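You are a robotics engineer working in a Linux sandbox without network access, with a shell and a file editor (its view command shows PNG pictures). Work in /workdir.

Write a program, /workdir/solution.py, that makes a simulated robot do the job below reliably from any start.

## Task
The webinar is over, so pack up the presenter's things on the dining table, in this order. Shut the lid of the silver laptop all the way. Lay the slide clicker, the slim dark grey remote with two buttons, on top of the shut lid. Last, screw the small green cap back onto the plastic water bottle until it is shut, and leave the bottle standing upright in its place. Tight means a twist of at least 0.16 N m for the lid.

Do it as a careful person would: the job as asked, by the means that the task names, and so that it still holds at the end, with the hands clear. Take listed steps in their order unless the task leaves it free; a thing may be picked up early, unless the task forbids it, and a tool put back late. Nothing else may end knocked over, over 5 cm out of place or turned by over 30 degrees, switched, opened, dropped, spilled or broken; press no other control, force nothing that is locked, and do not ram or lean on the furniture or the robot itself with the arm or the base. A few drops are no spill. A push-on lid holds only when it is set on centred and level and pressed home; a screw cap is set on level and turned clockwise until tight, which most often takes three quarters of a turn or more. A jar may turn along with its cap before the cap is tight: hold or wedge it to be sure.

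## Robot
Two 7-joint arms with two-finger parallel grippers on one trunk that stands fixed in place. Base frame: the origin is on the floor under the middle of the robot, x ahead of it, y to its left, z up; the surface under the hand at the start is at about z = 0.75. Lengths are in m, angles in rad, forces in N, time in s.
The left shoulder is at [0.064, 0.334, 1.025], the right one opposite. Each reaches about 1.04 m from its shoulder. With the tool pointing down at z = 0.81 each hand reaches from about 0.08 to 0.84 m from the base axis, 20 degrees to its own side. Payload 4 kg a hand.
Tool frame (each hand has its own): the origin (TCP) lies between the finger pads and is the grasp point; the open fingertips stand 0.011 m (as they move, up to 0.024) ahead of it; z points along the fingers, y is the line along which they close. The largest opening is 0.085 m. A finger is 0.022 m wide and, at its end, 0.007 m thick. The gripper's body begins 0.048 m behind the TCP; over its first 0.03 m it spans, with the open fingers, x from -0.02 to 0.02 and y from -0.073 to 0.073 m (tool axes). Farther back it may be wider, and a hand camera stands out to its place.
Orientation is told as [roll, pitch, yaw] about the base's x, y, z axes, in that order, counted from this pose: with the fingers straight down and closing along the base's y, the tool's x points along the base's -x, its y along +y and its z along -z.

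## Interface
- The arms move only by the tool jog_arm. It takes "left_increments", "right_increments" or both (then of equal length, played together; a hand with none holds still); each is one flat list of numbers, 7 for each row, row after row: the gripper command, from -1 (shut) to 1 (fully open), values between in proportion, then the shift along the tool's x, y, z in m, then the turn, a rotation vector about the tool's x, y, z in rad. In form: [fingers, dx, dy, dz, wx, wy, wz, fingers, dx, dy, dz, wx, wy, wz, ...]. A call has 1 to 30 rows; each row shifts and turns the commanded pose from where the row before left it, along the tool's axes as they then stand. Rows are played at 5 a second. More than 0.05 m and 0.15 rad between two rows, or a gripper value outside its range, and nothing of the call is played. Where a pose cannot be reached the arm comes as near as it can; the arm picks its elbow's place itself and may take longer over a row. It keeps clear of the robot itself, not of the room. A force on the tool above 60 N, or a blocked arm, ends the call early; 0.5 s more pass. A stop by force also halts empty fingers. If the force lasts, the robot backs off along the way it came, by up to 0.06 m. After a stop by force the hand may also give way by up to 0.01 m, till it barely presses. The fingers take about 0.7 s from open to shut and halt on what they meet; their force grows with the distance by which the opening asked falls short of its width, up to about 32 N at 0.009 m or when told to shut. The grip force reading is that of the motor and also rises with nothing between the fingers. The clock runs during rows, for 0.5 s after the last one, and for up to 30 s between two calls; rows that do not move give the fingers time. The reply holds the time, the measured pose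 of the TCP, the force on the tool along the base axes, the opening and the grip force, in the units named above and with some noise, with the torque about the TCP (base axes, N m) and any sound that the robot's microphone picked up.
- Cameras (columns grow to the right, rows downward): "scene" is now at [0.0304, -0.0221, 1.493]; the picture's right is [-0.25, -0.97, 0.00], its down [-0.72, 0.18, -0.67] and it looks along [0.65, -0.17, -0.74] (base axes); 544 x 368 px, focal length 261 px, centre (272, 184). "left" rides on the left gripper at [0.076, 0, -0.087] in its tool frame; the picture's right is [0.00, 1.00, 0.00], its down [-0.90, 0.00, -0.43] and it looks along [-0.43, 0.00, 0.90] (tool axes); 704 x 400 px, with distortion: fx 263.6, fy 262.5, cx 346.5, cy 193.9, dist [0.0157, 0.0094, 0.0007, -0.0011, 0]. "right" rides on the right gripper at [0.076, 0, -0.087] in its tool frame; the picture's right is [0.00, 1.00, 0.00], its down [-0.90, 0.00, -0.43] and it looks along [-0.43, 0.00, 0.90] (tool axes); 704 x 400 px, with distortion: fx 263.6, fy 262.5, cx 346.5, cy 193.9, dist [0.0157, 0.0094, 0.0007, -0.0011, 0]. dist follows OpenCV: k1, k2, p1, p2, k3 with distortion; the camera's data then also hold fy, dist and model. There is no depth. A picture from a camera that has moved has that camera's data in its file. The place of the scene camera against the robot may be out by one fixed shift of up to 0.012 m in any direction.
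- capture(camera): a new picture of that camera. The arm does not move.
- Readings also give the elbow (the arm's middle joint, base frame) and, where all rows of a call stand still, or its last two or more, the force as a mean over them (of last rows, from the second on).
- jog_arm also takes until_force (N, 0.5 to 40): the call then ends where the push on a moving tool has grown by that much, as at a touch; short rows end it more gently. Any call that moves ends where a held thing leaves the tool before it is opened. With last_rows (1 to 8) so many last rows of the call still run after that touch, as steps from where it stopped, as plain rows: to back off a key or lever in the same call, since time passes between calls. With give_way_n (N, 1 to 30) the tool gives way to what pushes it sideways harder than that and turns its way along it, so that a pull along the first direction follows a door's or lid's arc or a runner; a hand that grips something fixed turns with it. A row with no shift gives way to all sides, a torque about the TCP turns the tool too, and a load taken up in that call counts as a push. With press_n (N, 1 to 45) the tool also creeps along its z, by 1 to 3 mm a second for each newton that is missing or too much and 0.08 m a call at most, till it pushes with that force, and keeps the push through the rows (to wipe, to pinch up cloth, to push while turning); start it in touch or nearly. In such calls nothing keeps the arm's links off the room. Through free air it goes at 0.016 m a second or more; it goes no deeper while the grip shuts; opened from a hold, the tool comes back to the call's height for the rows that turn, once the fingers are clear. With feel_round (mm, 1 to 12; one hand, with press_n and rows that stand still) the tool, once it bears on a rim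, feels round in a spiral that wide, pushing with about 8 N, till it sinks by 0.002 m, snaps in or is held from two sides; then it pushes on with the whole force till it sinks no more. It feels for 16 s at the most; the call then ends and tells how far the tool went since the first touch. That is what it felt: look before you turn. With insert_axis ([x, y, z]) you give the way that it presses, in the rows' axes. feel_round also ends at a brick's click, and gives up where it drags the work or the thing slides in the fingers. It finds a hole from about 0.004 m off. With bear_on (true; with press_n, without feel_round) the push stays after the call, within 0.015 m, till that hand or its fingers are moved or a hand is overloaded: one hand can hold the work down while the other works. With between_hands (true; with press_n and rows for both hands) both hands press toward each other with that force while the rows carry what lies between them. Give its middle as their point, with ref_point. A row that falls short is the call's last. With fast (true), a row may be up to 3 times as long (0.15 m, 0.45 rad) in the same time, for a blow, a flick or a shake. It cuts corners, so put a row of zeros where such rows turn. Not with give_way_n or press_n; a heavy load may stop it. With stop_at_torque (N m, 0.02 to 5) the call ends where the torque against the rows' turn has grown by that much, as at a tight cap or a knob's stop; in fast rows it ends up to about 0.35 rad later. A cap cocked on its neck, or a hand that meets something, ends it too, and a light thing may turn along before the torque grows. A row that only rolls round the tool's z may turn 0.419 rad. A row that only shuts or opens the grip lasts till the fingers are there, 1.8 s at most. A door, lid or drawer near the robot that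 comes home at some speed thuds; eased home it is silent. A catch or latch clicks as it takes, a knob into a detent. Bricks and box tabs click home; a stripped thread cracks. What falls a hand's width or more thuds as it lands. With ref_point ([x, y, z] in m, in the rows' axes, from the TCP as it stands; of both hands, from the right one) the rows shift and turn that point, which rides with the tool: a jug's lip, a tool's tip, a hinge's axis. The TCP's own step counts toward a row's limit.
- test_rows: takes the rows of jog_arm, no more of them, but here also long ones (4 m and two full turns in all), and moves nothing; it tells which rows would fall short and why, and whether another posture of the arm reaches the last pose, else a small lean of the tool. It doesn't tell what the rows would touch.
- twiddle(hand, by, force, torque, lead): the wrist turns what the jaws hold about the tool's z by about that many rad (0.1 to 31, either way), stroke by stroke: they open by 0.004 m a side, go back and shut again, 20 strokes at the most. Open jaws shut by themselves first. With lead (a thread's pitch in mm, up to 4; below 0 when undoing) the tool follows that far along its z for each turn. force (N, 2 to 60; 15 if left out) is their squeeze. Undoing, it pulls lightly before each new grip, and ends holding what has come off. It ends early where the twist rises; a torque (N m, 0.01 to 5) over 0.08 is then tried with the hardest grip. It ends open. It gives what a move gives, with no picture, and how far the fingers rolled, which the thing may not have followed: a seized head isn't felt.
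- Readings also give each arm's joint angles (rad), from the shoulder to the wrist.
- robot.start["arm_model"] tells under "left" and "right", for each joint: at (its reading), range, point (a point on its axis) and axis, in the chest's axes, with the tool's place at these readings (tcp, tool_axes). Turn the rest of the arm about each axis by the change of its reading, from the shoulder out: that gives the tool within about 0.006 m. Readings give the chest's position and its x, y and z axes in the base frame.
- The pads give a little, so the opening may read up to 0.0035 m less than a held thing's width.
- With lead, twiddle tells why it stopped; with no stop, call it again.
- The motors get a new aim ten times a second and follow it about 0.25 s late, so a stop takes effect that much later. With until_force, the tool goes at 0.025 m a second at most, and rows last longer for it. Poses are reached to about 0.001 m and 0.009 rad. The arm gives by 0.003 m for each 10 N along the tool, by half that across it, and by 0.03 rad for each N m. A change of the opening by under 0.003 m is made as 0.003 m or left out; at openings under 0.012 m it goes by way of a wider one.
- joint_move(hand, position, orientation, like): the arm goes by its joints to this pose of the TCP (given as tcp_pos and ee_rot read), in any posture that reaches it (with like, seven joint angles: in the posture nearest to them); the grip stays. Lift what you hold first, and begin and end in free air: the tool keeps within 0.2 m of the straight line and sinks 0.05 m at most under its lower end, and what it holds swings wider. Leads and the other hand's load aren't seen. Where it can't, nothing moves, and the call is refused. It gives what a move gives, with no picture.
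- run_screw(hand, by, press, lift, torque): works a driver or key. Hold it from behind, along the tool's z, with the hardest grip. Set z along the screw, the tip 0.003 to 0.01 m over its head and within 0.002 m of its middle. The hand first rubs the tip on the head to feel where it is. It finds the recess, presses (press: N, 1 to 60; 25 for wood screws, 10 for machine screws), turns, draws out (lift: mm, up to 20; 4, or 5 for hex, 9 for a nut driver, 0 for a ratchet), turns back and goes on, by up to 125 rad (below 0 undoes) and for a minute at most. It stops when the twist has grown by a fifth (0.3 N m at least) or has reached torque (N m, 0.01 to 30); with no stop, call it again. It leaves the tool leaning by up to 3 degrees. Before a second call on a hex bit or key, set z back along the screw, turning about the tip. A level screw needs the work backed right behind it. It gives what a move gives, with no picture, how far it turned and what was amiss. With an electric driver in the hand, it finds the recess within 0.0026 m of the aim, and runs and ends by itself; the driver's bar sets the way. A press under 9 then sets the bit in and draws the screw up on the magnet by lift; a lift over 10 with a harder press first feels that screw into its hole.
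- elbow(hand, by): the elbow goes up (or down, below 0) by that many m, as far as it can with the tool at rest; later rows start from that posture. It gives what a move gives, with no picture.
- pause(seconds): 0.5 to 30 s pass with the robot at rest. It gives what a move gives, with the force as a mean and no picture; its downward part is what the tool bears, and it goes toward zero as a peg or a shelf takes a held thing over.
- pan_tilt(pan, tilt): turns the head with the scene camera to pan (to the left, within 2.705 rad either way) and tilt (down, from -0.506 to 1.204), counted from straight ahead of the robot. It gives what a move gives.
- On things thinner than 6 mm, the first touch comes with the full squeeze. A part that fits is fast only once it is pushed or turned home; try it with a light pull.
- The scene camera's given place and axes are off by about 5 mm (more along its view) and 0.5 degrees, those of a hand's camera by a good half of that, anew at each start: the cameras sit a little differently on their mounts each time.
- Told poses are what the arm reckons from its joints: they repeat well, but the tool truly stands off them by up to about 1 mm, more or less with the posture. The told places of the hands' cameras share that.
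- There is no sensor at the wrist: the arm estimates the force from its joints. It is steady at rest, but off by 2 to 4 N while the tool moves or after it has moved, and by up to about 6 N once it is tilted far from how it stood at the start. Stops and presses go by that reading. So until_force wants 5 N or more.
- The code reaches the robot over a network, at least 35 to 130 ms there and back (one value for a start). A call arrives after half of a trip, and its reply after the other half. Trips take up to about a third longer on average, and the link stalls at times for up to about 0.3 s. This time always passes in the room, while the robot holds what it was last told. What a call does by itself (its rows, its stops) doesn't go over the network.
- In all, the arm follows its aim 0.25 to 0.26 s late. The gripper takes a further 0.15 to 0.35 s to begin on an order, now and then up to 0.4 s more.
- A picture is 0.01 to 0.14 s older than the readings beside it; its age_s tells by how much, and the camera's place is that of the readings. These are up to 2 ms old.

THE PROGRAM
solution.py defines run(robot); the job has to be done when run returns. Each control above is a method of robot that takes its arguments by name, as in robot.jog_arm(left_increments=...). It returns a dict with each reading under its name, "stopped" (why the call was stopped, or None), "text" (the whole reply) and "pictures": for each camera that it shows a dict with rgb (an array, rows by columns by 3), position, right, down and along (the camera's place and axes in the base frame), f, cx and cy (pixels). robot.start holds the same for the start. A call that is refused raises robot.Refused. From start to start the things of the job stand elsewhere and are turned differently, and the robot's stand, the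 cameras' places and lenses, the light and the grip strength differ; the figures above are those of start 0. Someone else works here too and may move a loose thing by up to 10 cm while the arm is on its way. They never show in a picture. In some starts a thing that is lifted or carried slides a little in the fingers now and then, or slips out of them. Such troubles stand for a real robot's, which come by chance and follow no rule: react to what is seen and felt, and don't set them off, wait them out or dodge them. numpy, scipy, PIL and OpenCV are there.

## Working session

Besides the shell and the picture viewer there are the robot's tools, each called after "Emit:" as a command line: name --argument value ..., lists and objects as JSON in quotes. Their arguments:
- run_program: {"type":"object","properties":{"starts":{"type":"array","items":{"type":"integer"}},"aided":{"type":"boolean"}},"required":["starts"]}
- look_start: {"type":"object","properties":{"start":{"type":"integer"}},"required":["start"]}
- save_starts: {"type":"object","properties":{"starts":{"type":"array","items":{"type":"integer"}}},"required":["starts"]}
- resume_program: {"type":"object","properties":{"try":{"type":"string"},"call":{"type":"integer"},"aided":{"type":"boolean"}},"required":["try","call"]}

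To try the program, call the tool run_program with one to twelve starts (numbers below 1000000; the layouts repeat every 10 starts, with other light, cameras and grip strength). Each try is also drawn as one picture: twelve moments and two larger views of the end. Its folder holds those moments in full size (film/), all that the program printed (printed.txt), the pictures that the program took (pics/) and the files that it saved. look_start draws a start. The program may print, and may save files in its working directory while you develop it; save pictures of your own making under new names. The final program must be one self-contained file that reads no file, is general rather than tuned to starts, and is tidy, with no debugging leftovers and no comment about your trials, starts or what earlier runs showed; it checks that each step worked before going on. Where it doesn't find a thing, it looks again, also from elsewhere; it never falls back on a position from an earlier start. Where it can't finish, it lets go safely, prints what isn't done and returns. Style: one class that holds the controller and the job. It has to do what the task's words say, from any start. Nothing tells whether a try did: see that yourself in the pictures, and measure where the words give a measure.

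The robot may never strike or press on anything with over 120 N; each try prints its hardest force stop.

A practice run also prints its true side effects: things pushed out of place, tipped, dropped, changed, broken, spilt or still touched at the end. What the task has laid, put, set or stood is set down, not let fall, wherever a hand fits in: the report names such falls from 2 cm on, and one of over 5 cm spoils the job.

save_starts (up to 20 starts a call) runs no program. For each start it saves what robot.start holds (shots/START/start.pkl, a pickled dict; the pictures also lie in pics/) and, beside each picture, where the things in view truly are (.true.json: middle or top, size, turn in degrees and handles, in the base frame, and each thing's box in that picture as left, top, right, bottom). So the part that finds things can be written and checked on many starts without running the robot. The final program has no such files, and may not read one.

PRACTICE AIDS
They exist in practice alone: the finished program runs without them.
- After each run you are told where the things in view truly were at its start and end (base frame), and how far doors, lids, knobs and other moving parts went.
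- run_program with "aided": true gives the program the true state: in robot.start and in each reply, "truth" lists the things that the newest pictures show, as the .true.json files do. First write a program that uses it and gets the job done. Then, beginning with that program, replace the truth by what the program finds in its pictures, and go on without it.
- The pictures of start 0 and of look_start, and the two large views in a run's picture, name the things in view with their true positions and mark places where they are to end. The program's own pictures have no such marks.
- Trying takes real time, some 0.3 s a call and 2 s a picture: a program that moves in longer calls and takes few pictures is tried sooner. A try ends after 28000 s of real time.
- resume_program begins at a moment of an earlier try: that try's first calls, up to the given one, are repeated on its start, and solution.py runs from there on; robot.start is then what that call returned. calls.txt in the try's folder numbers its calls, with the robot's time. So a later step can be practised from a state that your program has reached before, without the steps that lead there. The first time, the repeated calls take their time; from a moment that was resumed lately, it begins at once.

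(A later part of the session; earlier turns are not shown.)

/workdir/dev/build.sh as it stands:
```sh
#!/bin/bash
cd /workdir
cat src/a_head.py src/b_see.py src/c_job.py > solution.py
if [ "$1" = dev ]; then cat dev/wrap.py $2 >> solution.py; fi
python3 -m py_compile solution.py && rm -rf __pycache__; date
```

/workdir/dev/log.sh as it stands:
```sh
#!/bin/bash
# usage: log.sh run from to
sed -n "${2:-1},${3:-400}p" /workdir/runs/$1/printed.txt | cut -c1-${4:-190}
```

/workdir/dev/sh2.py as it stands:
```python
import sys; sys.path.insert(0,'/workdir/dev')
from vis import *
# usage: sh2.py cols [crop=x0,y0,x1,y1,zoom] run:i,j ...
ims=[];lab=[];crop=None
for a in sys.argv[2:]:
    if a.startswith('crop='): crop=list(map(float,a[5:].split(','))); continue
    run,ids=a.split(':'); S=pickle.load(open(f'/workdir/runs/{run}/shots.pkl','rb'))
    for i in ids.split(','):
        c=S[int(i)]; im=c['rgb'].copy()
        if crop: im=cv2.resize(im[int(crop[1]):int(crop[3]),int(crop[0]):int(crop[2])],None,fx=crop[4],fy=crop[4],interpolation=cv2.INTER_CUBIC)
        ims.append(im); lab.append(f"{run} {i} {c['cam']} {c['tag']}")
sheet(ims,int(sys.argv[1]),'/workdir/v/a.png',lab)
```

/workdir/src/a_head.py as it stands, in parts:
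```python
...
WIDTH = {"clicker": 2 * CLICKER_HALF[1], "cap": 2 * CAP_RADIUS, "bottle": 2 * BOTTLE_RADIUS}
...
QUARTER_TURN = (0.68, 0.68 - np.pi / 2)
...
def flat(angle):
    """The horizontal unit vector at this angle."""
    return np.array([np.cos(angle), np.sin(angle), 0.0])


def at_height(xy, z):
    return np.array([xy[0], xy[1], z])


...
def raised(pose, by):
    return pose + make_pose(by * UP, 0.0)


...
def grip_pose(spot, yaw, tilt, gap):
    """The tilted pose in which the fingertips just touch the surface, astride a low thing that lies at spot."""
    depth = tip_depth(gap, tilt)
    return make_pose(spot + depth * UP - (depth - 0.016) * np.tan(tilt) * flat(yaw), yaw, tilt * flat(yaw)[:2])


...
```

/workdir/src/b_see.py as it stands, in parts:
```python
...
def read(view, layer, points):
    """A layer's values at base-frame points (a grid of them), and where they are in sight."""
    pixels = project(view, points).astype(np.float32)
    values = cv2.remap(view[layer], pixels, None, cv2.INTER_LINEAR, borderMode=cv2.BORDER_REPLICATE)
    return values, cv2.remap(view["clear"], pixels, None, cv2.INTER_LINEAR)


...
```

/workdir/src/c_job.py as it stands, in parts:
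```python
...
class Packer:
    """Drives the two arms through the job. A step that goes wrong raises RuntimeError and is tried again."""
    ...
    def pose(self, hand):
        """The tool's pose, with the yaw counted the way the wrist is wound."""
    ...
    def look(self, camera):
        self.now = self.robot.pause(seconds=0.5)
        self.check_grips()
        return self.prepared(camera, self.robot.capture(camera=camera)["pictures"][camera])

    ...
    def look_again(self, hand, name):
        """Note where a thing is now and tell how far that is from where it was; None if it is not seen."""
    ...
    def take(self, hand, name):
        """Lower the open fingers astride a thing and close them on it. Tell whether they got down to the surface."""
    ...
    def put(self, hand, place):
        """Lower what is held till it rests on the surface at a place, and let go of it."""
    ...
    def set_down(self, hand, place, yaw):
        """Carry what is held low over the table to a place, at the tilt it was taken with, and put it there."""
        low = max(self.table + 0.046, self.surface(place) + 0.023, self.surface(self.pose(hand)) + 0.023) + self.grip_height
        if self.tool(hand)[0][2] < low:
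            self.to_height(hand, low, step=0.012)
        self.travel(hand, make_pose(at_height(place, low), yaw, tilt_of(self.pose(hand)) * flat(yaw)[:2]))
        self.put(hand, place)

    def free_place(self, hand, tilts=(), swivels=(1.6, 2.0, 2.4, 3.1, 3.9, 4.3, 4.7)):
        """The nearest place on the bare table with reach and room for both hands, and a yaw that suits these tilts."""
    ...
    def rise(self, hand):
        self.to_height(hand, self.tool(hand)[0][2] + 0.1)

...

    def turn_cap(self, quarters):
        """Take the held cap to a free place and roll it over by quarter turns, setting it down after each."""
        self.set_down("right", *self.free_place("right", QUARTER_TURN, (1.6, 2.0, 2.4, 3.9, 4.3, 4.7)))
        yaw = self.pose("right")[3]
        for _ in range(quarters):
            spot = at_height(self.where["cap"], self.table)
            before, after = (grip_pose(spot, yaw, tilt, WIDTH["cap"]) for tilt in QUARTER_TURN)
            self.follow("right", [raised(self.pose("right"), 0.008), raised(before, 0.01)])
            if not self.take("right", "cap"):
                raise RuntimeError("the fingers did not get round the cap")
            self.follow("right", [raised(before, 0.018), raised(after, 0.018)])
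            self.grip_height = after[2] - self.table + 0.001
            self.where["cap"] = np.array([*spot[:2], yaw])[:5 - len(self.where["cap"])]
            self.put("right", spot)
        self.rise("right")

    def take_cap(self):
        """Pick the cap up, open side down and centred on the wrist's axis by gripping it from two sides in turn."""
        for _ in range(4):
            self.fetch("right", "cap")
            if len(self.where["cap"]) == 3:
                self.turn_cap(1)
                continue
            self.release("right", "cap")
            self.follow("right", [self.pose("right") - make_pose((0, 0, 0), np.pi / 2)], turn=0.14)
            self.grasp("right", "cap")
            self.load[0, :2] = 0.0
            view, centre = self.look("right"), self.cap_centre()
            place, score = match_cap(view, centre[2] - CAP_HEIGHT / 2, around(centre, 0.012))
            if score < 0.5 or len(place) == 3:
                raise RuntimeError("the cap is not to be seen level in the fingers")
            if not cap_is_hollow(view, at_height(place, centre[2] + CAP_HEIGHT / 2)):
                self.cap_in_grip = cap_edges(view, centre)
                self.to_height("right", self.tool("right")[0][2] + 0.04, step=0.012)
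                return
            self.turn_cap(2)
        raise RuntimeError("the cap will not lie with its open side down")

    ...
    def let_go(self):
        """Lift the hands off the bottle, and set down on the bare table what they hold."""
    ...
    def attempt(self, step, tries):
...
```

Emit:
run_program --starts '[12]' --aided true

```text
start 12: the program crashed; ended at 89 s after 43 calls; force stops 0; side effects: none; picture: runs/014_start12/film.png
truly, at the start (base frame, m): laptop lid middle [0.645, 0.021, 0.872], turned to 101.5 degrees (shut 0.0, open 105.0); slide clicker middle [0.373, 0.01, 0.759], turned -48.0 degrees; laptop middle [0.717, 0.149, 0.759], turned 151.0 degrees; water bottle middle [0.504, -0.447, 0.856], turned -140.0 degrees; left mouse button middle [0.395, 0.159, 0.771], slid to -0.0 (shut 0.0, open 0.001); mouse wheel middle [0.382, 0.168, 0.772], turned to 0.0 degrees (shut 0.0, open 360.0); right mouse button middle [0.369, 0.176, 0.771], slid to -0.0 (shut 0.0, open 0.001); computer mouse middle [0.396, 0.189, 0.768], turned 146.0 degrees; clicker back button middle [0.377, 0.006, 0.768], slid to -0.0 (shut 0.0, open 0.002); power key middle [0.56, 0.133, 0.765], slid to -0.0 (shut 0.0, open 0.002); clicker next button middle [0.393, -0.012, 0.768], slid to -0.0 (shut 0.0, open 0.002); delete key middle [0.573, 0.145, 0.765], slid to -0.0 (shut 0.0, open 0.002); louder key middle [0.578, 0.123, 0.765], slid to -0.0 (shut 0.0, open 0.002); mouse pad middle [0.424, 0.202, 0.762], turned 0.0 degrees; backslash key middle [0.578, 0.165, 0.765], slid to -0.0 (shut 0.0, open 0.002); quieter key middle [0.595, 0.113, 0.765], slid to -0.0 (shut 0.0, open 0.002)
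truly, at the end (base frame, m): laptop lid middle [0.715, 0.143, 0.77], turned to -0.0 degrees (shut 0.0, open 105.0); slide clicker middle [0.373, 0.01, 0.759], turned -48.0 degrees; laptop middle [0.718, 0.149, 0.758], turned 151.0 degrees; water bottle middle [0.504, -0.447, 0.856], turned -140.0 degrees; lid middle [0.455, -0.173, 0.756], turned 39.0 degrees; left mouse button middle [0.395, 0.159, 0.771], slid to -0.0 (shut 0.0, open 0.001); right mouse button middle [0.369, 0.176, 0.771], slid to -0.0 (shut 0.0, open 0.001); computer mouse middle [0.396, 0.189, 0.768], turned 146.0 degrees; mouse pad middle [0.424, 0.202, 0.762], turned 0.0 degrees
truly, parts that move: laptop lid turns from 0 (shut) to 105 (open) degrees: 101.5 at the start, -0 to 101.5 on the way, -0 at the end; left mouse button slides from 0 (shut) to 1 (open) mm: -0 at the start, -0 to -0 on the way, -0 at the end; mouse wheel turns from 0 (shut) to 360 (open) degrees: 0 at the start, 0 to 0 on the way, 0 at the end; right mouse button slides from 0 (shut) to 1 (open) mm: -0 at the start, -0 to -0 on the way, -0 at the end; clicker back button slides from 0 (shut) to 2 (open) mm: -0 at the start, -0 to -0 on the way, -0 at the end; power key slides from 0 (shut) to 2 (open) mm: -0 at the start, -0 to -0 on the way, -0 at the end; clicker next button slides from 0 (shut) to 2 (open) mm: -0 at the start, -0 to -0 on the way, -0 at the end; delete key slides from 0 (shut) to 2 (open) mm: -0 at the start, -0 to -0 on the way, -0 at the end
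1 t=65.0 r fingers<release [0.4606, -0.16, 0.7763] [-0.002, -0.007, -1.984] F [-0.3, -0.8, 0.0] Tz 0.1 g 0.0525 0.1
#32 t=66.9 r turn_cap<_main [0.4638, -0.1531, 0.7854] [0.005, -0.682, -1.99] F [-1.8, -0.8, 2.1] Tz 0.24 g 0.0525 0.2
#33 t=69.0 r touch_down<take [0.4643, -0.153, 0.7732] [0.003, -0.682, -1.988] F [-1.4, -0.4, 2.5] Tz 0.27 g 0.0525 0.7 stopped in row 8 (right hand): FORCE
#34 t=69.8 r to_height<take [0.4635, -0.1534, 0.7782] [0.003, -0.682, -1.988] F [-1.2, -0.3, 0.9] Tz 0.25 g 0.0525 0.0
#35 t=71.6 r fingers<grasp [0.4636, -0.1533, 0.7785] [0.003, -0.682, -1.988] F [-1.2, 0.0, 1.2] Tz 0.22 g 0.0311 24.1
#36 t=75.4 r turn_cap<_main [0.4579, -0.1679, 0.7916] [-0.005, 0.895, -1.991] F [1.7, -0.4, -1.8] Tz 0.16 g 0.0311 24.0
#37 t=77.8 r touch_down<put [0.4571, -0.1675, 0.7734] [-0.005, 0.892, -1.988] F [0.4, -1.3, -0.4] Tz 0.17 g 0.0311 23.8 stopped in row 9 (right hand): FORCE
#38 t=79.0 r fingers<release [0.4571, -0.1675, 0.7734] [-0.005, 0.892, -1.988] F [0.3, -1.3, -0.7] Tz 0.15 g 0.0525 0.0
#39 t=82.8 r turn_cap<_main [0.4687, -0.1403, 0.7863] [0.011, -0.675, -1.99] F [-0.3, -0.5, 1.3] Tz 0.16 g 0.0525 0.0
#40 t=84.7 r touch_down<take [0.4693, -0.1417, 0.7733] [0.004, -0.677, -1.985] F [-0.3, -1.8, 3.2] Tz 0.16 g 0.0525 0.4 stopped in row 7 (right hand): FORCE
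#41 t=85.5 r to_height<take [0.4689, -0.1416, 0.7784] [0.005, -0.677, -1.985] F [-0.7, 0.6, 0.0] Tz 0.25 g 0.0525 0.1
#42 t=87.2 r fingers<grasp [0.4689, -0.1416, 0.7784] [0.005, -0.677, -1.986] F [-1.3, -0.1, 0.6] Tz 0.25 g 0.0 19.8
#43 t=88.6 r fingers<release [0.469, -0.1416, 0.7785] [0.005, -0.677, -1.986] F [-1.2, -0.2, 0.5] Tz 0.23 g 0.0529 0.1
Traceback (most recent call last):
  File "solution.py", line 1090, in run
    try: _main(log)
         ~~~~~^^^^^
  File "solution.py", line 1095, in _main
    P.fetch("right","cap"); P.turn_cap(2)
                            ~~~~~~~~~~^^^
  File "solution.py", line 834, in turn_cap
    if not self.take("right", "cap"):
           ~~~~~~~~~^^^^^^^^^^^^^^^^
  File "solution.py", line 741, in take
    self.grasp(hand, name)
    ~~~~~~~~~~^^^^^^^^^^^^
  File "solution.py", line 476, in grasp
    raise RuntimeError(f"the fingers did not close squarely on the {name}")
RuntimeError: the fingers did not close squarely on the cap
```

```bash
cd /workdir && dev/log.sh 014_start12 22 42 200; cat runs/014_start12/calls.txt | sed -n 28,38p | cut -c1-100
cat > dev/x_flip.py <<'E'
def _main(log):
    P=Packer(log)
    P.where={'laptop':np.array([0.717,0.149,2.635]),'bottle':np.array([0.504,-0.447]),'clicker':np.array([0.373,0.01,-0.84]),'cap':np.array([0.4606,-0.16])}
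    P.lid_shut=True; P.near_side=0.393
    P.asked_gap['right']=0.052
    f=P.follow
    def follow(*a,**k):
        r=f(*a,**k); P.look('right'); return r
    g=P.fingers
    def fingers(*a,**k):
        r=g(*a,**k); P.look('right'); return r
    P.follow=follow; P.fingers=fingers
    P.set_down=lambda *a:None; P.free_place=lambda *a:()
    try: P.turn_cap(2)
    except RuntimeError as e: print(e)
E
dev/build.sh dev dev/x_flip.py
```

```text
      match_cap [ 0.4527 -0.1517] 0.968 0.7s
      match_cap [ 0.4467 -0.1494] 0.541 0.6s
#21 t=45.2 r travel<pick [0.454, -0.1522, 0.7988] [-0.003, -0.003, -0.403] F [-0.8, -0.2, -0.5] Tz 0.1 g 0.0525 0.0
#23 pic7 right look_again<pick s=[0.373, 0.01, 0.759],-48.0,0 w=[0.504, -0.447, 0.856],-140.0,0 l=[0.45, -0.15, 0.756],0.0,0 [0.4529, -0.1518, 0.798]
      match_cap [ 0.4518 -0.1509] 0.97 0.6s
      match_cap [ 0.4379 -0.1405  2.1709] 0.397 0.6s
#24 t=48.3 r travel<pick [0.4515, -0.1508, 0.7977] [0.005, 0.0, -0.403] F [-0.8, 0.1, 0.1] Tz 0.07 g 0.0525 0.0
#25 t=51.7 r touch_down<take [0.4519, -0.1507, 0.7705] [0.004, 0.0, -0.405] F [-2.4, -0.7, 2.3] Tz -0.12 g 0.0525 0.2 stopped in row 14 (right hand): FORCE
#26 t=52.4 r to_height<take [0.4524, -0.1507, 0.7766] [0.007, -0.001, -0.405] F [-0.8, 1.1, 0.5] Tz -0.07 g 0.0525 0.0
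#27 t=53.6 r fingers<grasp [0.4523, -0.1507, 0.7764] [0.007, -0.001, -0.405] F [-0.7, 1.1, 0.2] Tz -0.07 g 0.0311 23.7
#28 t=55.4 r to_height<set_down [0.4524, -0.1507, 0.8227] [0.007, -0.001, -0.405] F [0.0, 0.5, -2.6] Tz 0.04 g 0.0311 23.9
#29 t=58.9 r travel<set_down [0.4605, -0.1603, 0.8219] [-0.004, -0.007, -1.988] F [-0.5, -1.9, -0.4] Tz 0.12 g 0.0311 24.3
#30 t=63.6 r touch_down<put [0.4605, -0.1601, 0.7763] [-0.002, -0.007, -1.984] F [-0.4, -0.7, 0.4] Tz 0.11 g 0.0311 23.9 stopped in row 21 (right hand): FORCE
#31 t=65.0 r fingers<release [0.4606, -0.16, 0.7763] [-0.002, -0.007, -1.984] F [-0.3, -0.8, 0.0] Tz 0.1 g 0.0525 0.1
#32 t=66.9 r turn_cap<_main [0.4638, -0.1531, 0.7854] [0.005, -0.682, -1.99] F [-1.8, -0.8, 2.1] Tz 0.24 g 0.0525 0.2
#33 t=69.0 r touch_down<take [0.4643, -0.153, 0.7732] [0.003, -0.682, -1.988] F [-1.4, -0.4, 2.5] Tz 0.27 g 0.0525 0.7 stopped in row 8 (right hand): FORCE
#34 t=69.8 r to_height<take [0.4635, -0.1534, 0.7782] [0.003, -0.682, -1.988] F [-1.2, -0.3, 0.9] Tz 0.25 g 0.0525 0.0
#35 t=71.6 r fingers<grasp [0.4636, -0.1533, 0.7785] [0.003, -0.682, -1.988] F [-1.2, 0.0, 1.2] Tz 0.22 g 0.0311 24.1
#36 t=75.4 r turn_cap<_main [0.4579, -0.1679, 0.7916] [-0.005, 0.895, -1.991] F [1.7, -0.4, -1.8] Tz 0.16 g 0.0311 24.0
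#37 t=77.8 r touch_down<put [0.4571, -0.1675, 0.7734] [-0.005, 0.892, -1.988] F [0.4, -1.3, -0.4] Tz 0.17 g 0.0311 23.8 stopped in row 9 (right hand): FORCE
#38 t=79.0 r fingers<release [0.4571, -0.1675, 0.7734] [-0.005, 0.892, -1.988] F [0.3, -1.3, -0.7] Tz 0.15 g 0.0525 0.0
28 55.4 s jog_arm
29 58.9 s jog_arm
30 63.6 s jog_arm
31 65.0 s jog_arm
32 66.9 s jog_arm
33 69.0 s jog_arm
34 69.8 s jog_arm
35 71.6 s jog_arm
36 75.4 s jog_arm
37 77.8 s jog_arm
38 79.0 s jog_arm
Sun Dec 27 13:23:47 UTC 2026
```

Emit:
resume_program --try "014_start12" --call 31 --aided true

```text
start 12: the program ran to its end; ended at 101 s after 30 calls; force stops 0; side effects: none; picture: runs/015_start12/film.png
truly, at the start (base frame, m): laptop lid middle [0.645, 0.021, 0.872], turned to 101.5 degrees (shut 0.0, open 105.0); slide clicker middle [0.373, 0.01, 0.759], turned -48.0 degrees; laptop middle [0.717, 0.149, 0.759], turned 151.0 degrees; water bottle middle [0.504, -0.447, 0.856], turned -140.0 degrees; left mouse button middle [0.395, 0.159, 0.771], slid to -0.0 (shut 0.0, open 0.001); mouse wheel middle [0.382, 0.168, 0.772], turned to 0.0 degrees (shut 0.0, open 360.0); right mouse button middle [0.369, 0.176, 0.771], slid to -0.0 (shut 0.0, open 0.001); computer mouse middle [0.396, 0.189, 0.768], turned 146.0 degrees; clicker back button middle [0.377, 0.006, 0.768], slid to -0.0 (shut 0.0, open 0.002); power key middle [0.56, 0.133, 0.765], slid to -0.0 (shut 0.0, open 0.002); clicker next button middle [0.393, -0.012, 0.768], slid to -0.0 (shut 0.0, open 0.002); delete key middle [0.573, 0.145, 0.765], slid to -0.0 (shut 0.0, open 0.002); louder key middle [0.578, 0.123, 0.765], slid to -0.0 (shut 0.0, open 0.002); mouse pad middle [0.424, 0.202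, 0.762], turned 0.0 degrees; backslash key middle [0.578, 0.165, 0.765], slid to -0.0 (shut 0.0, open 0.002); quieter key middle [0.595, 0.113, 0.765], slid to -0.0 (shut 0.0, open 0.002)
truly, at the end (base frame, m): laptop lid middle [0.715, 0.143, 0.77], turned to -0.0 degrees (shut 0.0, open 105.0); slide clicker middle [0.373, 0.01, 0.759], turned -48.0 degrees; laptop middle [0.718, 0.149, 0.758], turned 151.0 degrees; water bottle middle [0.504, -0.447, 0.856], turned -140.0 degrees; lid middle [0.455, -0.17, 0.756], turned 40.0 degrees; clicker next button middle [0.393, -0.012, 0.768], slid to -0.0 (shut 0.0, open 0.002); clicker back button middle [0.377, 0.006, 0.768], slid to -0.0 (shut 0.0, open 0.002); f10 key middle [0.613, 0.104, 0.764], slid to -0.0 (shut 0.0, open 0.002); quieter key middle [0.596, 0.113, 0.764], slid to -0.0 (shut 0.0, open 0.002); f9 key middle [0.631, 0.094, 0.764], slid to -0.0 (shut 0.0, open 0.002); louder key middle [0.579, 0.123, 0.764], slid to -0.0 (shut 0.0, open 0.002); f8 key middle [0.648, 0.084, 0.764], slid to -0.0 (shut 0.0, open 0.002); power key middle [0.561, 0.133, 0.764], slid to -0.0 (shut 0.0, open 0.002); home key middle [0.665, 0.075, 0.764], slid to -0.0 (shut 0.0, open 0.002); save key middle [0.683, 0.065, 0.764], slid to -0.0 (shut 0.0, open 0.002); minus key middle [0.611, 0.124, 0.764], slid to -0.0 (shut 0.0, open 0.002)
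truly, parts that move: laptop lid turns from 0 (shut) to 105 (open) degrees: 101.5 at the start, -0 to 101.5 on the way, -0 at the end; left mouse button slides from 0 (shut) to 1 (open) mm: -0 at the start, -0 to -0 on the way, -0 at the end; mouse wheel turns from 0 (shut) to 360 (open) degrees: 0 at the start, 0 to 0 on the way, 0 at the end; right mouse button slides from 0 (shut) to 1 (open) mm: -0 at the start, -0 to -0 on the way, -0 at the end; clicker back button slides from 0 (shut) to 2 (open) mm: -0 at the start, -0 to -0 on the way, -0 at the end; power key slides from 0 (shut) to 2 (open) mm: -0 at the start, -0 to -0 on the way, -0 at the end; clicker next button slides from 0 (shut) to 2 (open) mm: -0 at the start, -0 to -0 on the way, -0 at the end; delete key slides from 0 (shut) to 2 (open) mm: -0 at the start, -0 to -0 on the way, -0 at the end
0.1538, 0.7784] [0.0, -0.677, -1.986] F [-1.4, 0.3, 0.2] Tz 0.24 g 0.0525 0.0
#7 pic1 right to_height<take s=[0.373, 0.01, 0.759],-48.0,0 w=[0.504, -0.447, 0.856],-140.0,0 l=[0.462, -0.157, 0.756],-90.0,0 [0.4636, -0.1536, 0.7784]
#8 t=74.1 r fingers<fingers [0.4636, -0.1537, 0.7783] [0.0, -0.677, -1.986] F [-1.2, 0.4, 0.2] Tz 0.21 g 0.0311 23.6
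#10 pic2 right fingers<grasp s=[0.373, 0.01, 0.759],-48.0,0 w=[0.504, -0.447, 0.856],-140.0,0 l=[0.462, -0.157, 0.757],-90.0,0 [0.4636, -0.1537, 0.7783]
#11 t=79.3 r turn_cap<_main [0.4578, -0.1679, 0.7916] [0.004, 0.892, -1.981] F [0.4, 1.1, -0.8] Tz 0.0 g 0.0311 23.7
#13 pic3 right turn_cap<_main s=[0.373, 0.01, 0.759],-48.0,0 w=[0.504, -0.447, 0.856],-140.0,0 l=[0.467, -0.148, 0.786],-24.0,90 [0.4577, -0.1678, 0.7912]
#14 t=83.0 r touch_down<put [0.4575, -0.167, 0.7732] [0.002, 0.89, -1.981] F [0.6, -0.4, -0.6] Tz 0.15 g 0.0311 24.4 stopped in row 10 (right hand): FORCE
#15 t=84.2 r fingers<fingers [0.4574, -0.1669, 0.7732] [0.002, 0.89, -1.981] F [0.5, 0.0, -1.3] Tz 0.15 g 0.0525 0.0
#17 pic4 right fingers<release s=[0.373, 0.01, 0.759],-48.0,0 w=[0.504, -0.447, 0.856],-140.0,0 l=[0.458, -0.165, 0.756],39.0,180 [0.4574, -0.1669, 0.7733]
#18 t=90.0 r turn_cap<_main [0.4685, -0.1419, 0.7844] [0.002, -0.681, -1.988] F [-0.4, -0.6, 1.3] Tz 0.14 g 0.0525 0.1
#20 pic5 right turn_cap<_main s=[0.373, 0.01, 0.759],-48.0,0 w=[0.504, -0.447, 0.856],-140.0,0 l=[0.458, -0.165, 0.756],39.0,180 [0.4685, -0.1419, 0.7835]
#21 t=93.1 r touch_down<take [0.4688, -0.1414, 0.7732] [0.002, -0.681, -1.988] F [-1.1, -0.4, 2.1] Tz 0.17 g 0.0525 0.0 stopped in row 7 (right hand): FORCE
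#22 t=94.6 r to_height<take [0.4684, -0.1418, 0.7793] [0.002, -0.681, -1.988] F [-0.8, -1.5, -0.4] Tz -0.06 g 0.0525 0.2
#24 pic6 right to_height<take s=[0.373, 0.01, 0.759],-48.0,0 w=[0.504, -0.447, 0.856],-140.0,0 l=[0.458, -0.165, 0.756],39.0,180 [0.4684, -0.1417, 0.7793]
#25 t=97.4 r fingers<fingers [0.4687, -0.1408, 0.7801] [0.002, -0.681, -1.988] F [-0.4, 0.2, 3.0] Tz 0.06 g 0.0 14.5
#27 pic7 right fingers<grasp s=[0.373, 0.01, 0.759],-48.0,0 w=[0.504, -0.447, 0.856],-140.0,0 l=[0.455, -0.17, 0.757],40.0,180 [0.4687, -0.1408, 0.7801]
#28 t=100.0 r fingers<fingers [0.4683, -0.1412, 0.7793] [0.002, -0.682, -1.988] F [-1.8, -0.9, 1.5] Tz 0.22 g 0.0522 0.0
#30 pic8 right fingers<release s=[0.373, 0.01, 0.759],-48.0,0 w=[0.504, -0.447, 0.856],-140.0,0 l=[0.455, -0.17, 0.756],40.0,180 [0.4683, -0.1412, 0.7793]
the fingers did not close squarely on the cap
```

```bash
cd /workdir && python3 dev/sh2.py 4 crop=240,130,460,330,1.8 015_start12:0,1,2,3,4,5,6,7
```

```text
(no output)
```

View /workdir/v/a.png

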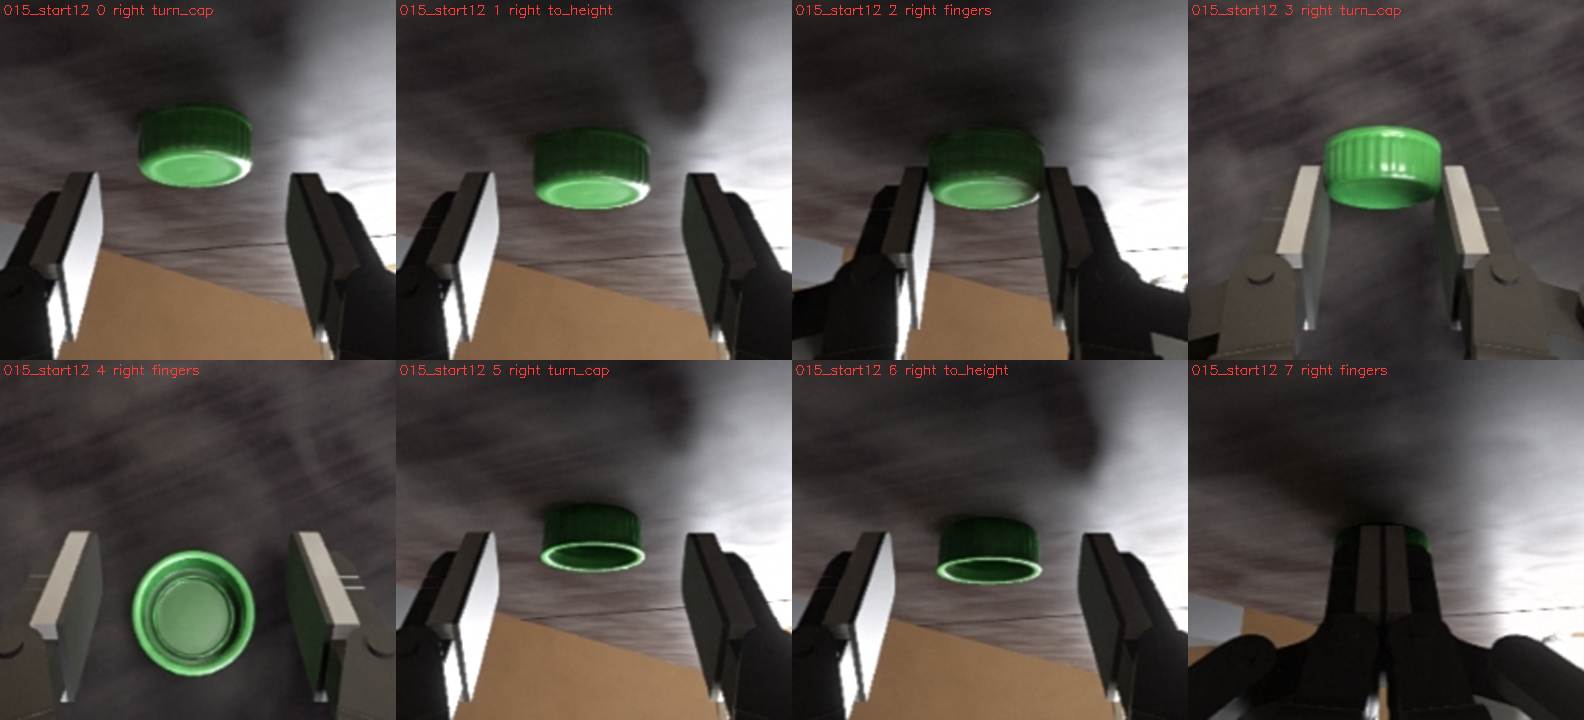

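```bash
cd /workdir && python3 - <<'E'
a=open('src/a_head.py').read()
a=a.replace("(depth - 0.016) * np.tan(tilt)","(depth - 0.012) * np.tan(tilt)")
open('src/a_head.py','w').write(a)
c=open('src/c_job.py').read()
i=c.index('    def turn_cap('); j=c.index('    def take_cap(')
c=c[:i]+'''    def turn_cap(self):
        """Take the held cap to a free place and roll it on by quarter turns, setting it down after each, till it lies flat."""
        self.set_down("right", *self.free_place("right", QUARTER_TURN, (1.6, 2.0, 2.4, 3.9, 4.3, 4.7)))
        yaw = self.pose("right")[3]
        for _ in range(2):
            spot = at_height(self.where["cap"], self.table)
            before, after = (grip_pose(spot, yaw, tilt, WIDTH["cap"]) for tilt in QUARTER_TURN)
            self.follow("right", [raised(self.pose("right"), 0.008), raised(before, 0.01)])
            if not self.take("right", "cap"):
                raise RuntimeError("the fingers did not get round the cap")
            self.follow("right", [raised(before, 0.018), raised(after, 0.018)])
            self.grip_height = after[2] - self.table + 0.003
            self.put("right", spot)
            if self.look_again("right", "cap") is None or len(self.where["cap"]) == 2:
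                break
        self.rise("right")

'''+c[j:]
c=c.replace('self.turn_cap(1)','self.turn_cap()').replace('self.turn_cap(2)','self.turn_cap()')
open('src/c_job.py','w').write(c)
E
cat > dev/x_flip.py <<'E'
def _main(log):
    P=Packer(log)
    P.where={'laptop':np.array([0.717,0.149,2.635]),'bottle':np.array([0.504,-0.447]),'clicker':np.array([0.373,0.01,-0.84]),'cap':np.array([0.4606,-0.16])}
    P.lid_shut=True; P.near_side=0.393
    P.asked_gap['right']=0.052
    P.rise('right')
    for k in range(2):
        print("=== take"); P.attempt(P.take_cap,2)
        print("=== spoil"); P.attempt(P.turn_cap,1)
    print("=== take"); P.attempt(P.take_cap,2)
    P.let_go()
E
dev/build.sh dev dev/x_flip.py
```

```text
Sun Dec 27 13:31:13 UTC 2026
```

Emit:
resume_program --try "014_start12" --call 31 --aided true

```text
start 12: the program ran to its end; ended at 404 s after 191 calls; force stops 0; side effects: none; picture: runs/016_start12/film.png
truly, at the start (base frame, m): laptop lid middle [0.645, 0.021, 0.872], turned to 101.5 degrees (shut 0.0, open 105.0); slide clicker middle [0.373, 0.01, 0.759], turned -48.0 degrees; laptop middle [0.717, 0.149, 0.759], turned 151.0 degrees; water bottle middle [0.504, -0.447, 0.856], turned -140.0 degrees; left mouse button middle [0.395, 0.159, 0.771], slid to -0.0 (shut 0.0, open 0.001); mouse wheel middle [0.382, 0.168, 0.772], turned to 0.0 degrees (shut 0.0, open 360.0); right mouse button middle [0.369, 0.176, 0.771], slid to -0.0 (shut 0.0, open 0.001); computer mouse middle [0.396, 0.189, 0.768], turned 146.0 degrees; clicker back button middle [0.377, 0.006, 0.768], slid to -0.0 (shut 0.0, open 0.002); power key middle [0.56, 0.133, 0.765], slid to -0.0 (shut 0.0, open 0.002); clicker next button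 middle [0.393, -0.012, 0.768], slid to -0.0 (shut 0.0, open 0.002); delete key middle [0.573, 0.145, 0.765], slid to -0.0 (shut 0.0, open 0.002); louder key middle [0.578, 0.123, 0.765], slid to -0.0 (shut 0.0, open 0.002); mouse pad middle [0.424, 0.202, 0.762], turned 0.0 degrees; backslash key middle [0.578, 0.165, 0.765], slid to -0.0 (shut 0.0, open 0.002); quieter key middle [0.595, 0.113, 0.765], slid to -0.0 (shut 0.0, open 0.002)
truly, at the end (base frame, m): laptop lid middle [0.715, 0.143, 0.77], turned to -0.0 degrees (shut 0.0, open 105.0); slide clicker middle [0.373, 0.01, 0.759], turned -48.0 degrees; laptop middle [0.718, 0.149, 0.758], turned 151.0 degrees; water bottle middle [0.504, -0.447, 0.856], turned -140.0 degrees; lid middle [0.453, -0.159, 0.756], turned -126.0 degrees; clicker next button middle [0.393, -0.012, 0.768], slid to -0.0 (shut 0.0, open 0.002); clicker back button middle [0.377, 0.006, 0.768], slid to -0.0 (shut 0.0, open 0.002); left mouse button middle [0.395, 0.159, 0.771], slid to -0.0 (shut 0.0, open 0.001); mouse wheel middle [0.382, 0.168, 0.772], turned to 0.0 degrees (shut 0.0, open 360.0); right mouse button middle [0.369, 0.176, 0.771], slid to -0.0 (shut 0.0, open 0.001); computer mouse middle [0.396, 0.189, 0.768], turned 146.0 degrees; mouse pad middle [0.424, 0.202, 0.762], turned 0.0 degrees
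truly, parts that move: laptop lid turns from 0 (shut) to 105 (open) degrees: 101.5 at the start, -0 to 101.5 on the way, -0 at the end; left mouse button slides from 0 (shut) to 1 (open) mm: -0 at the start, -0 to -0 on the way, -0 at the end; mouse wheel turns from 0 (shut) to 360 (open) degrees: 0 at the start, 0 to 0 on the way, 0 at the end; right mouse button slides from 0 (shut) to 1 (open) mm: -0 at the start, -0 to -0 on the way, -0 at the end; clicker back button slides from 0 (shut) to 2 (open) mm: -0 at the start, -0 to -0 on the way, -0 at the end; power key slides from 0 (shut) to 2 (open) mm: -0 at the start, -0 to -0 on the way, -0 at the end; clicker next button slides from 0 (shut) to 2 (open) mm: -0 at the start, -0 to -0 on the way, -0 at the end; delete key slides from 0 (shut) to 2 (open) mm: -0 at the start, -0 to -0 on the way, -0 at the end
0, 2.588] F [-0.9, 0.1, -0.7] Tz 0.02 g 0.0525 0.1
#173 pic22 right look_again<pick s=[0.373, 0.01, 0.759],-48.0,0 w=[0.504, -0.447, 0.856],-140.0,0 l=[0.456, -0.167, 0.756],178.0,0 [0.4564, -0.1678, 0.8723]
      match_cap [ 0.4551 -0.1686] 0.98 0.8s
      match_cap [ 0.4626 -0.1728] 0.708 0.7s
#174 t=375.4 r travel<pick [0.455, -0.1685, 0.7984] [0.002, -0.004, 2.586] F [-1.0, -0.2, 0.7] Tz 0.11 g 0.0525 0.1
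#176 pic23 right look_again<pick s=[0.373, 0.01, 0.759],-48.0,0 w=[0.504, -0.447, 0.856],-140.0,0 l=[0.456, -0.167, 0.756],178.0,0 [0.4552, -0.1686, 0.7983]
      match_cap [ 0.4552 -0.1688] 0.984 0.6s
      match_cap [ 0.4717 -0.1744  0.0819] 0.422 0.8s
#177 t=378.8 r travel<pick [0.4551, -0.1686, 0.7983] [0.0, -0.002, 2.588] F [-1.0, -0.7, 0.9] Tz 0.16 g 0.0525 0.0
#178 t=382.1 r touch_down<take [0.4555, -0.1685, 0.7704] [0.0, -0.002, 2.588] F [-0.8, 0.3, 0.1] Tz 0.1 g 0.0525 0.1 stopped in row 14 (right hand): FORCE
#179 t=382.9 r to_height<take [0.4553, -0.1685, 0.7756] [0.0, -0.002, 2.588] F [-1.1, 0.6, -1.8] Tz -0.09 g 0.0525 0.0
#180 t=384.2 r fingers<grasp [0.4557, -0.1692, 0.7761] [-0.002, 0.005, 2.587] F [-1.4, 0.4, -0.9] Tz -0.07 g 0.0311 23.8
#181 t=385.4 r fingers<release [0.4557, -0.1692, 0.7761] [-0.002, 0.005, 2.587] F [-1.4, 0.4, -1.0] Tz -0.07 g 0.0525 0.1
#182 t=388.3 r take_cap<_main [0.4557, -0.1687, 0.7755] [-0.005, 0.002, 1.011] F [-1.7, 0.2, -1.2] Tz 0.08 g 0.0525 0.0
#183 t=389.7 r fingers<grasp [0.456, -0.1691, 0.7759] [-0.005, 0.0, 1.016] F [-1.3, -0.2, -0.7] Tz -0.01 g 0.0314 23.7
#185 pic24 right take_cap<_main s=[0.373, 0.01, 0.759],-48.0,0 w=[0.504, -0.447, 0.856],-140.0,0 l=[0.456, -0.169, 0.757],177.0,0 [0.456, -0.169, 0.7759]
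      match_cap [ 0.456 -0.169] 0.887 0.8s
      hollow False
#186 t=393.0 r to_height<take_cap [0.4552, -0.1689, 0.8161] [-0.005, 0.0, 1.016] F [-0.9, 1.2, -1.0] Tz 0.03 g 0.0314 23.6
#187 t=394.1 r to_height<set_down [0.4554, -0.1687, 0.8219] [-0.005, 0.0, 1.016] F [-1.7, -0.2, -0.7] Tz 0.0 g 0.0314 23.3
#188 t=396.6 r travel<set_down [0.4526, -0.1599, 0.8221] [0.0, 0.0, 2.009] F [-0.4, -0.3, 0.5] Tz 0.01 g 0.0314 24.1
#189 t=401.4 r touch_down<put [0.4526, -0.1597, 0.776] [0.0, 0.0, 2.007] F [-0.1, -0.1, 1.3] Tz -0.03 g 0.0314 23.8 stopped in row 21 (right hand): FORCE
#190 t=402.5 r fingers<release [0.4527, -0.1597, 0.776] [0.0, 0.0, 2.007] F [0.0, 0.1, 0.5] Tz -0.03 g 0.0529 0.2
#191 t=404.1 r to_height<rise [0.452, -0.1603, 0.8759] [0.0, 0.0, 2.007] F [-1.7, -0.2, -1.5] Tz 0.0 g 0.0529 0.1
```

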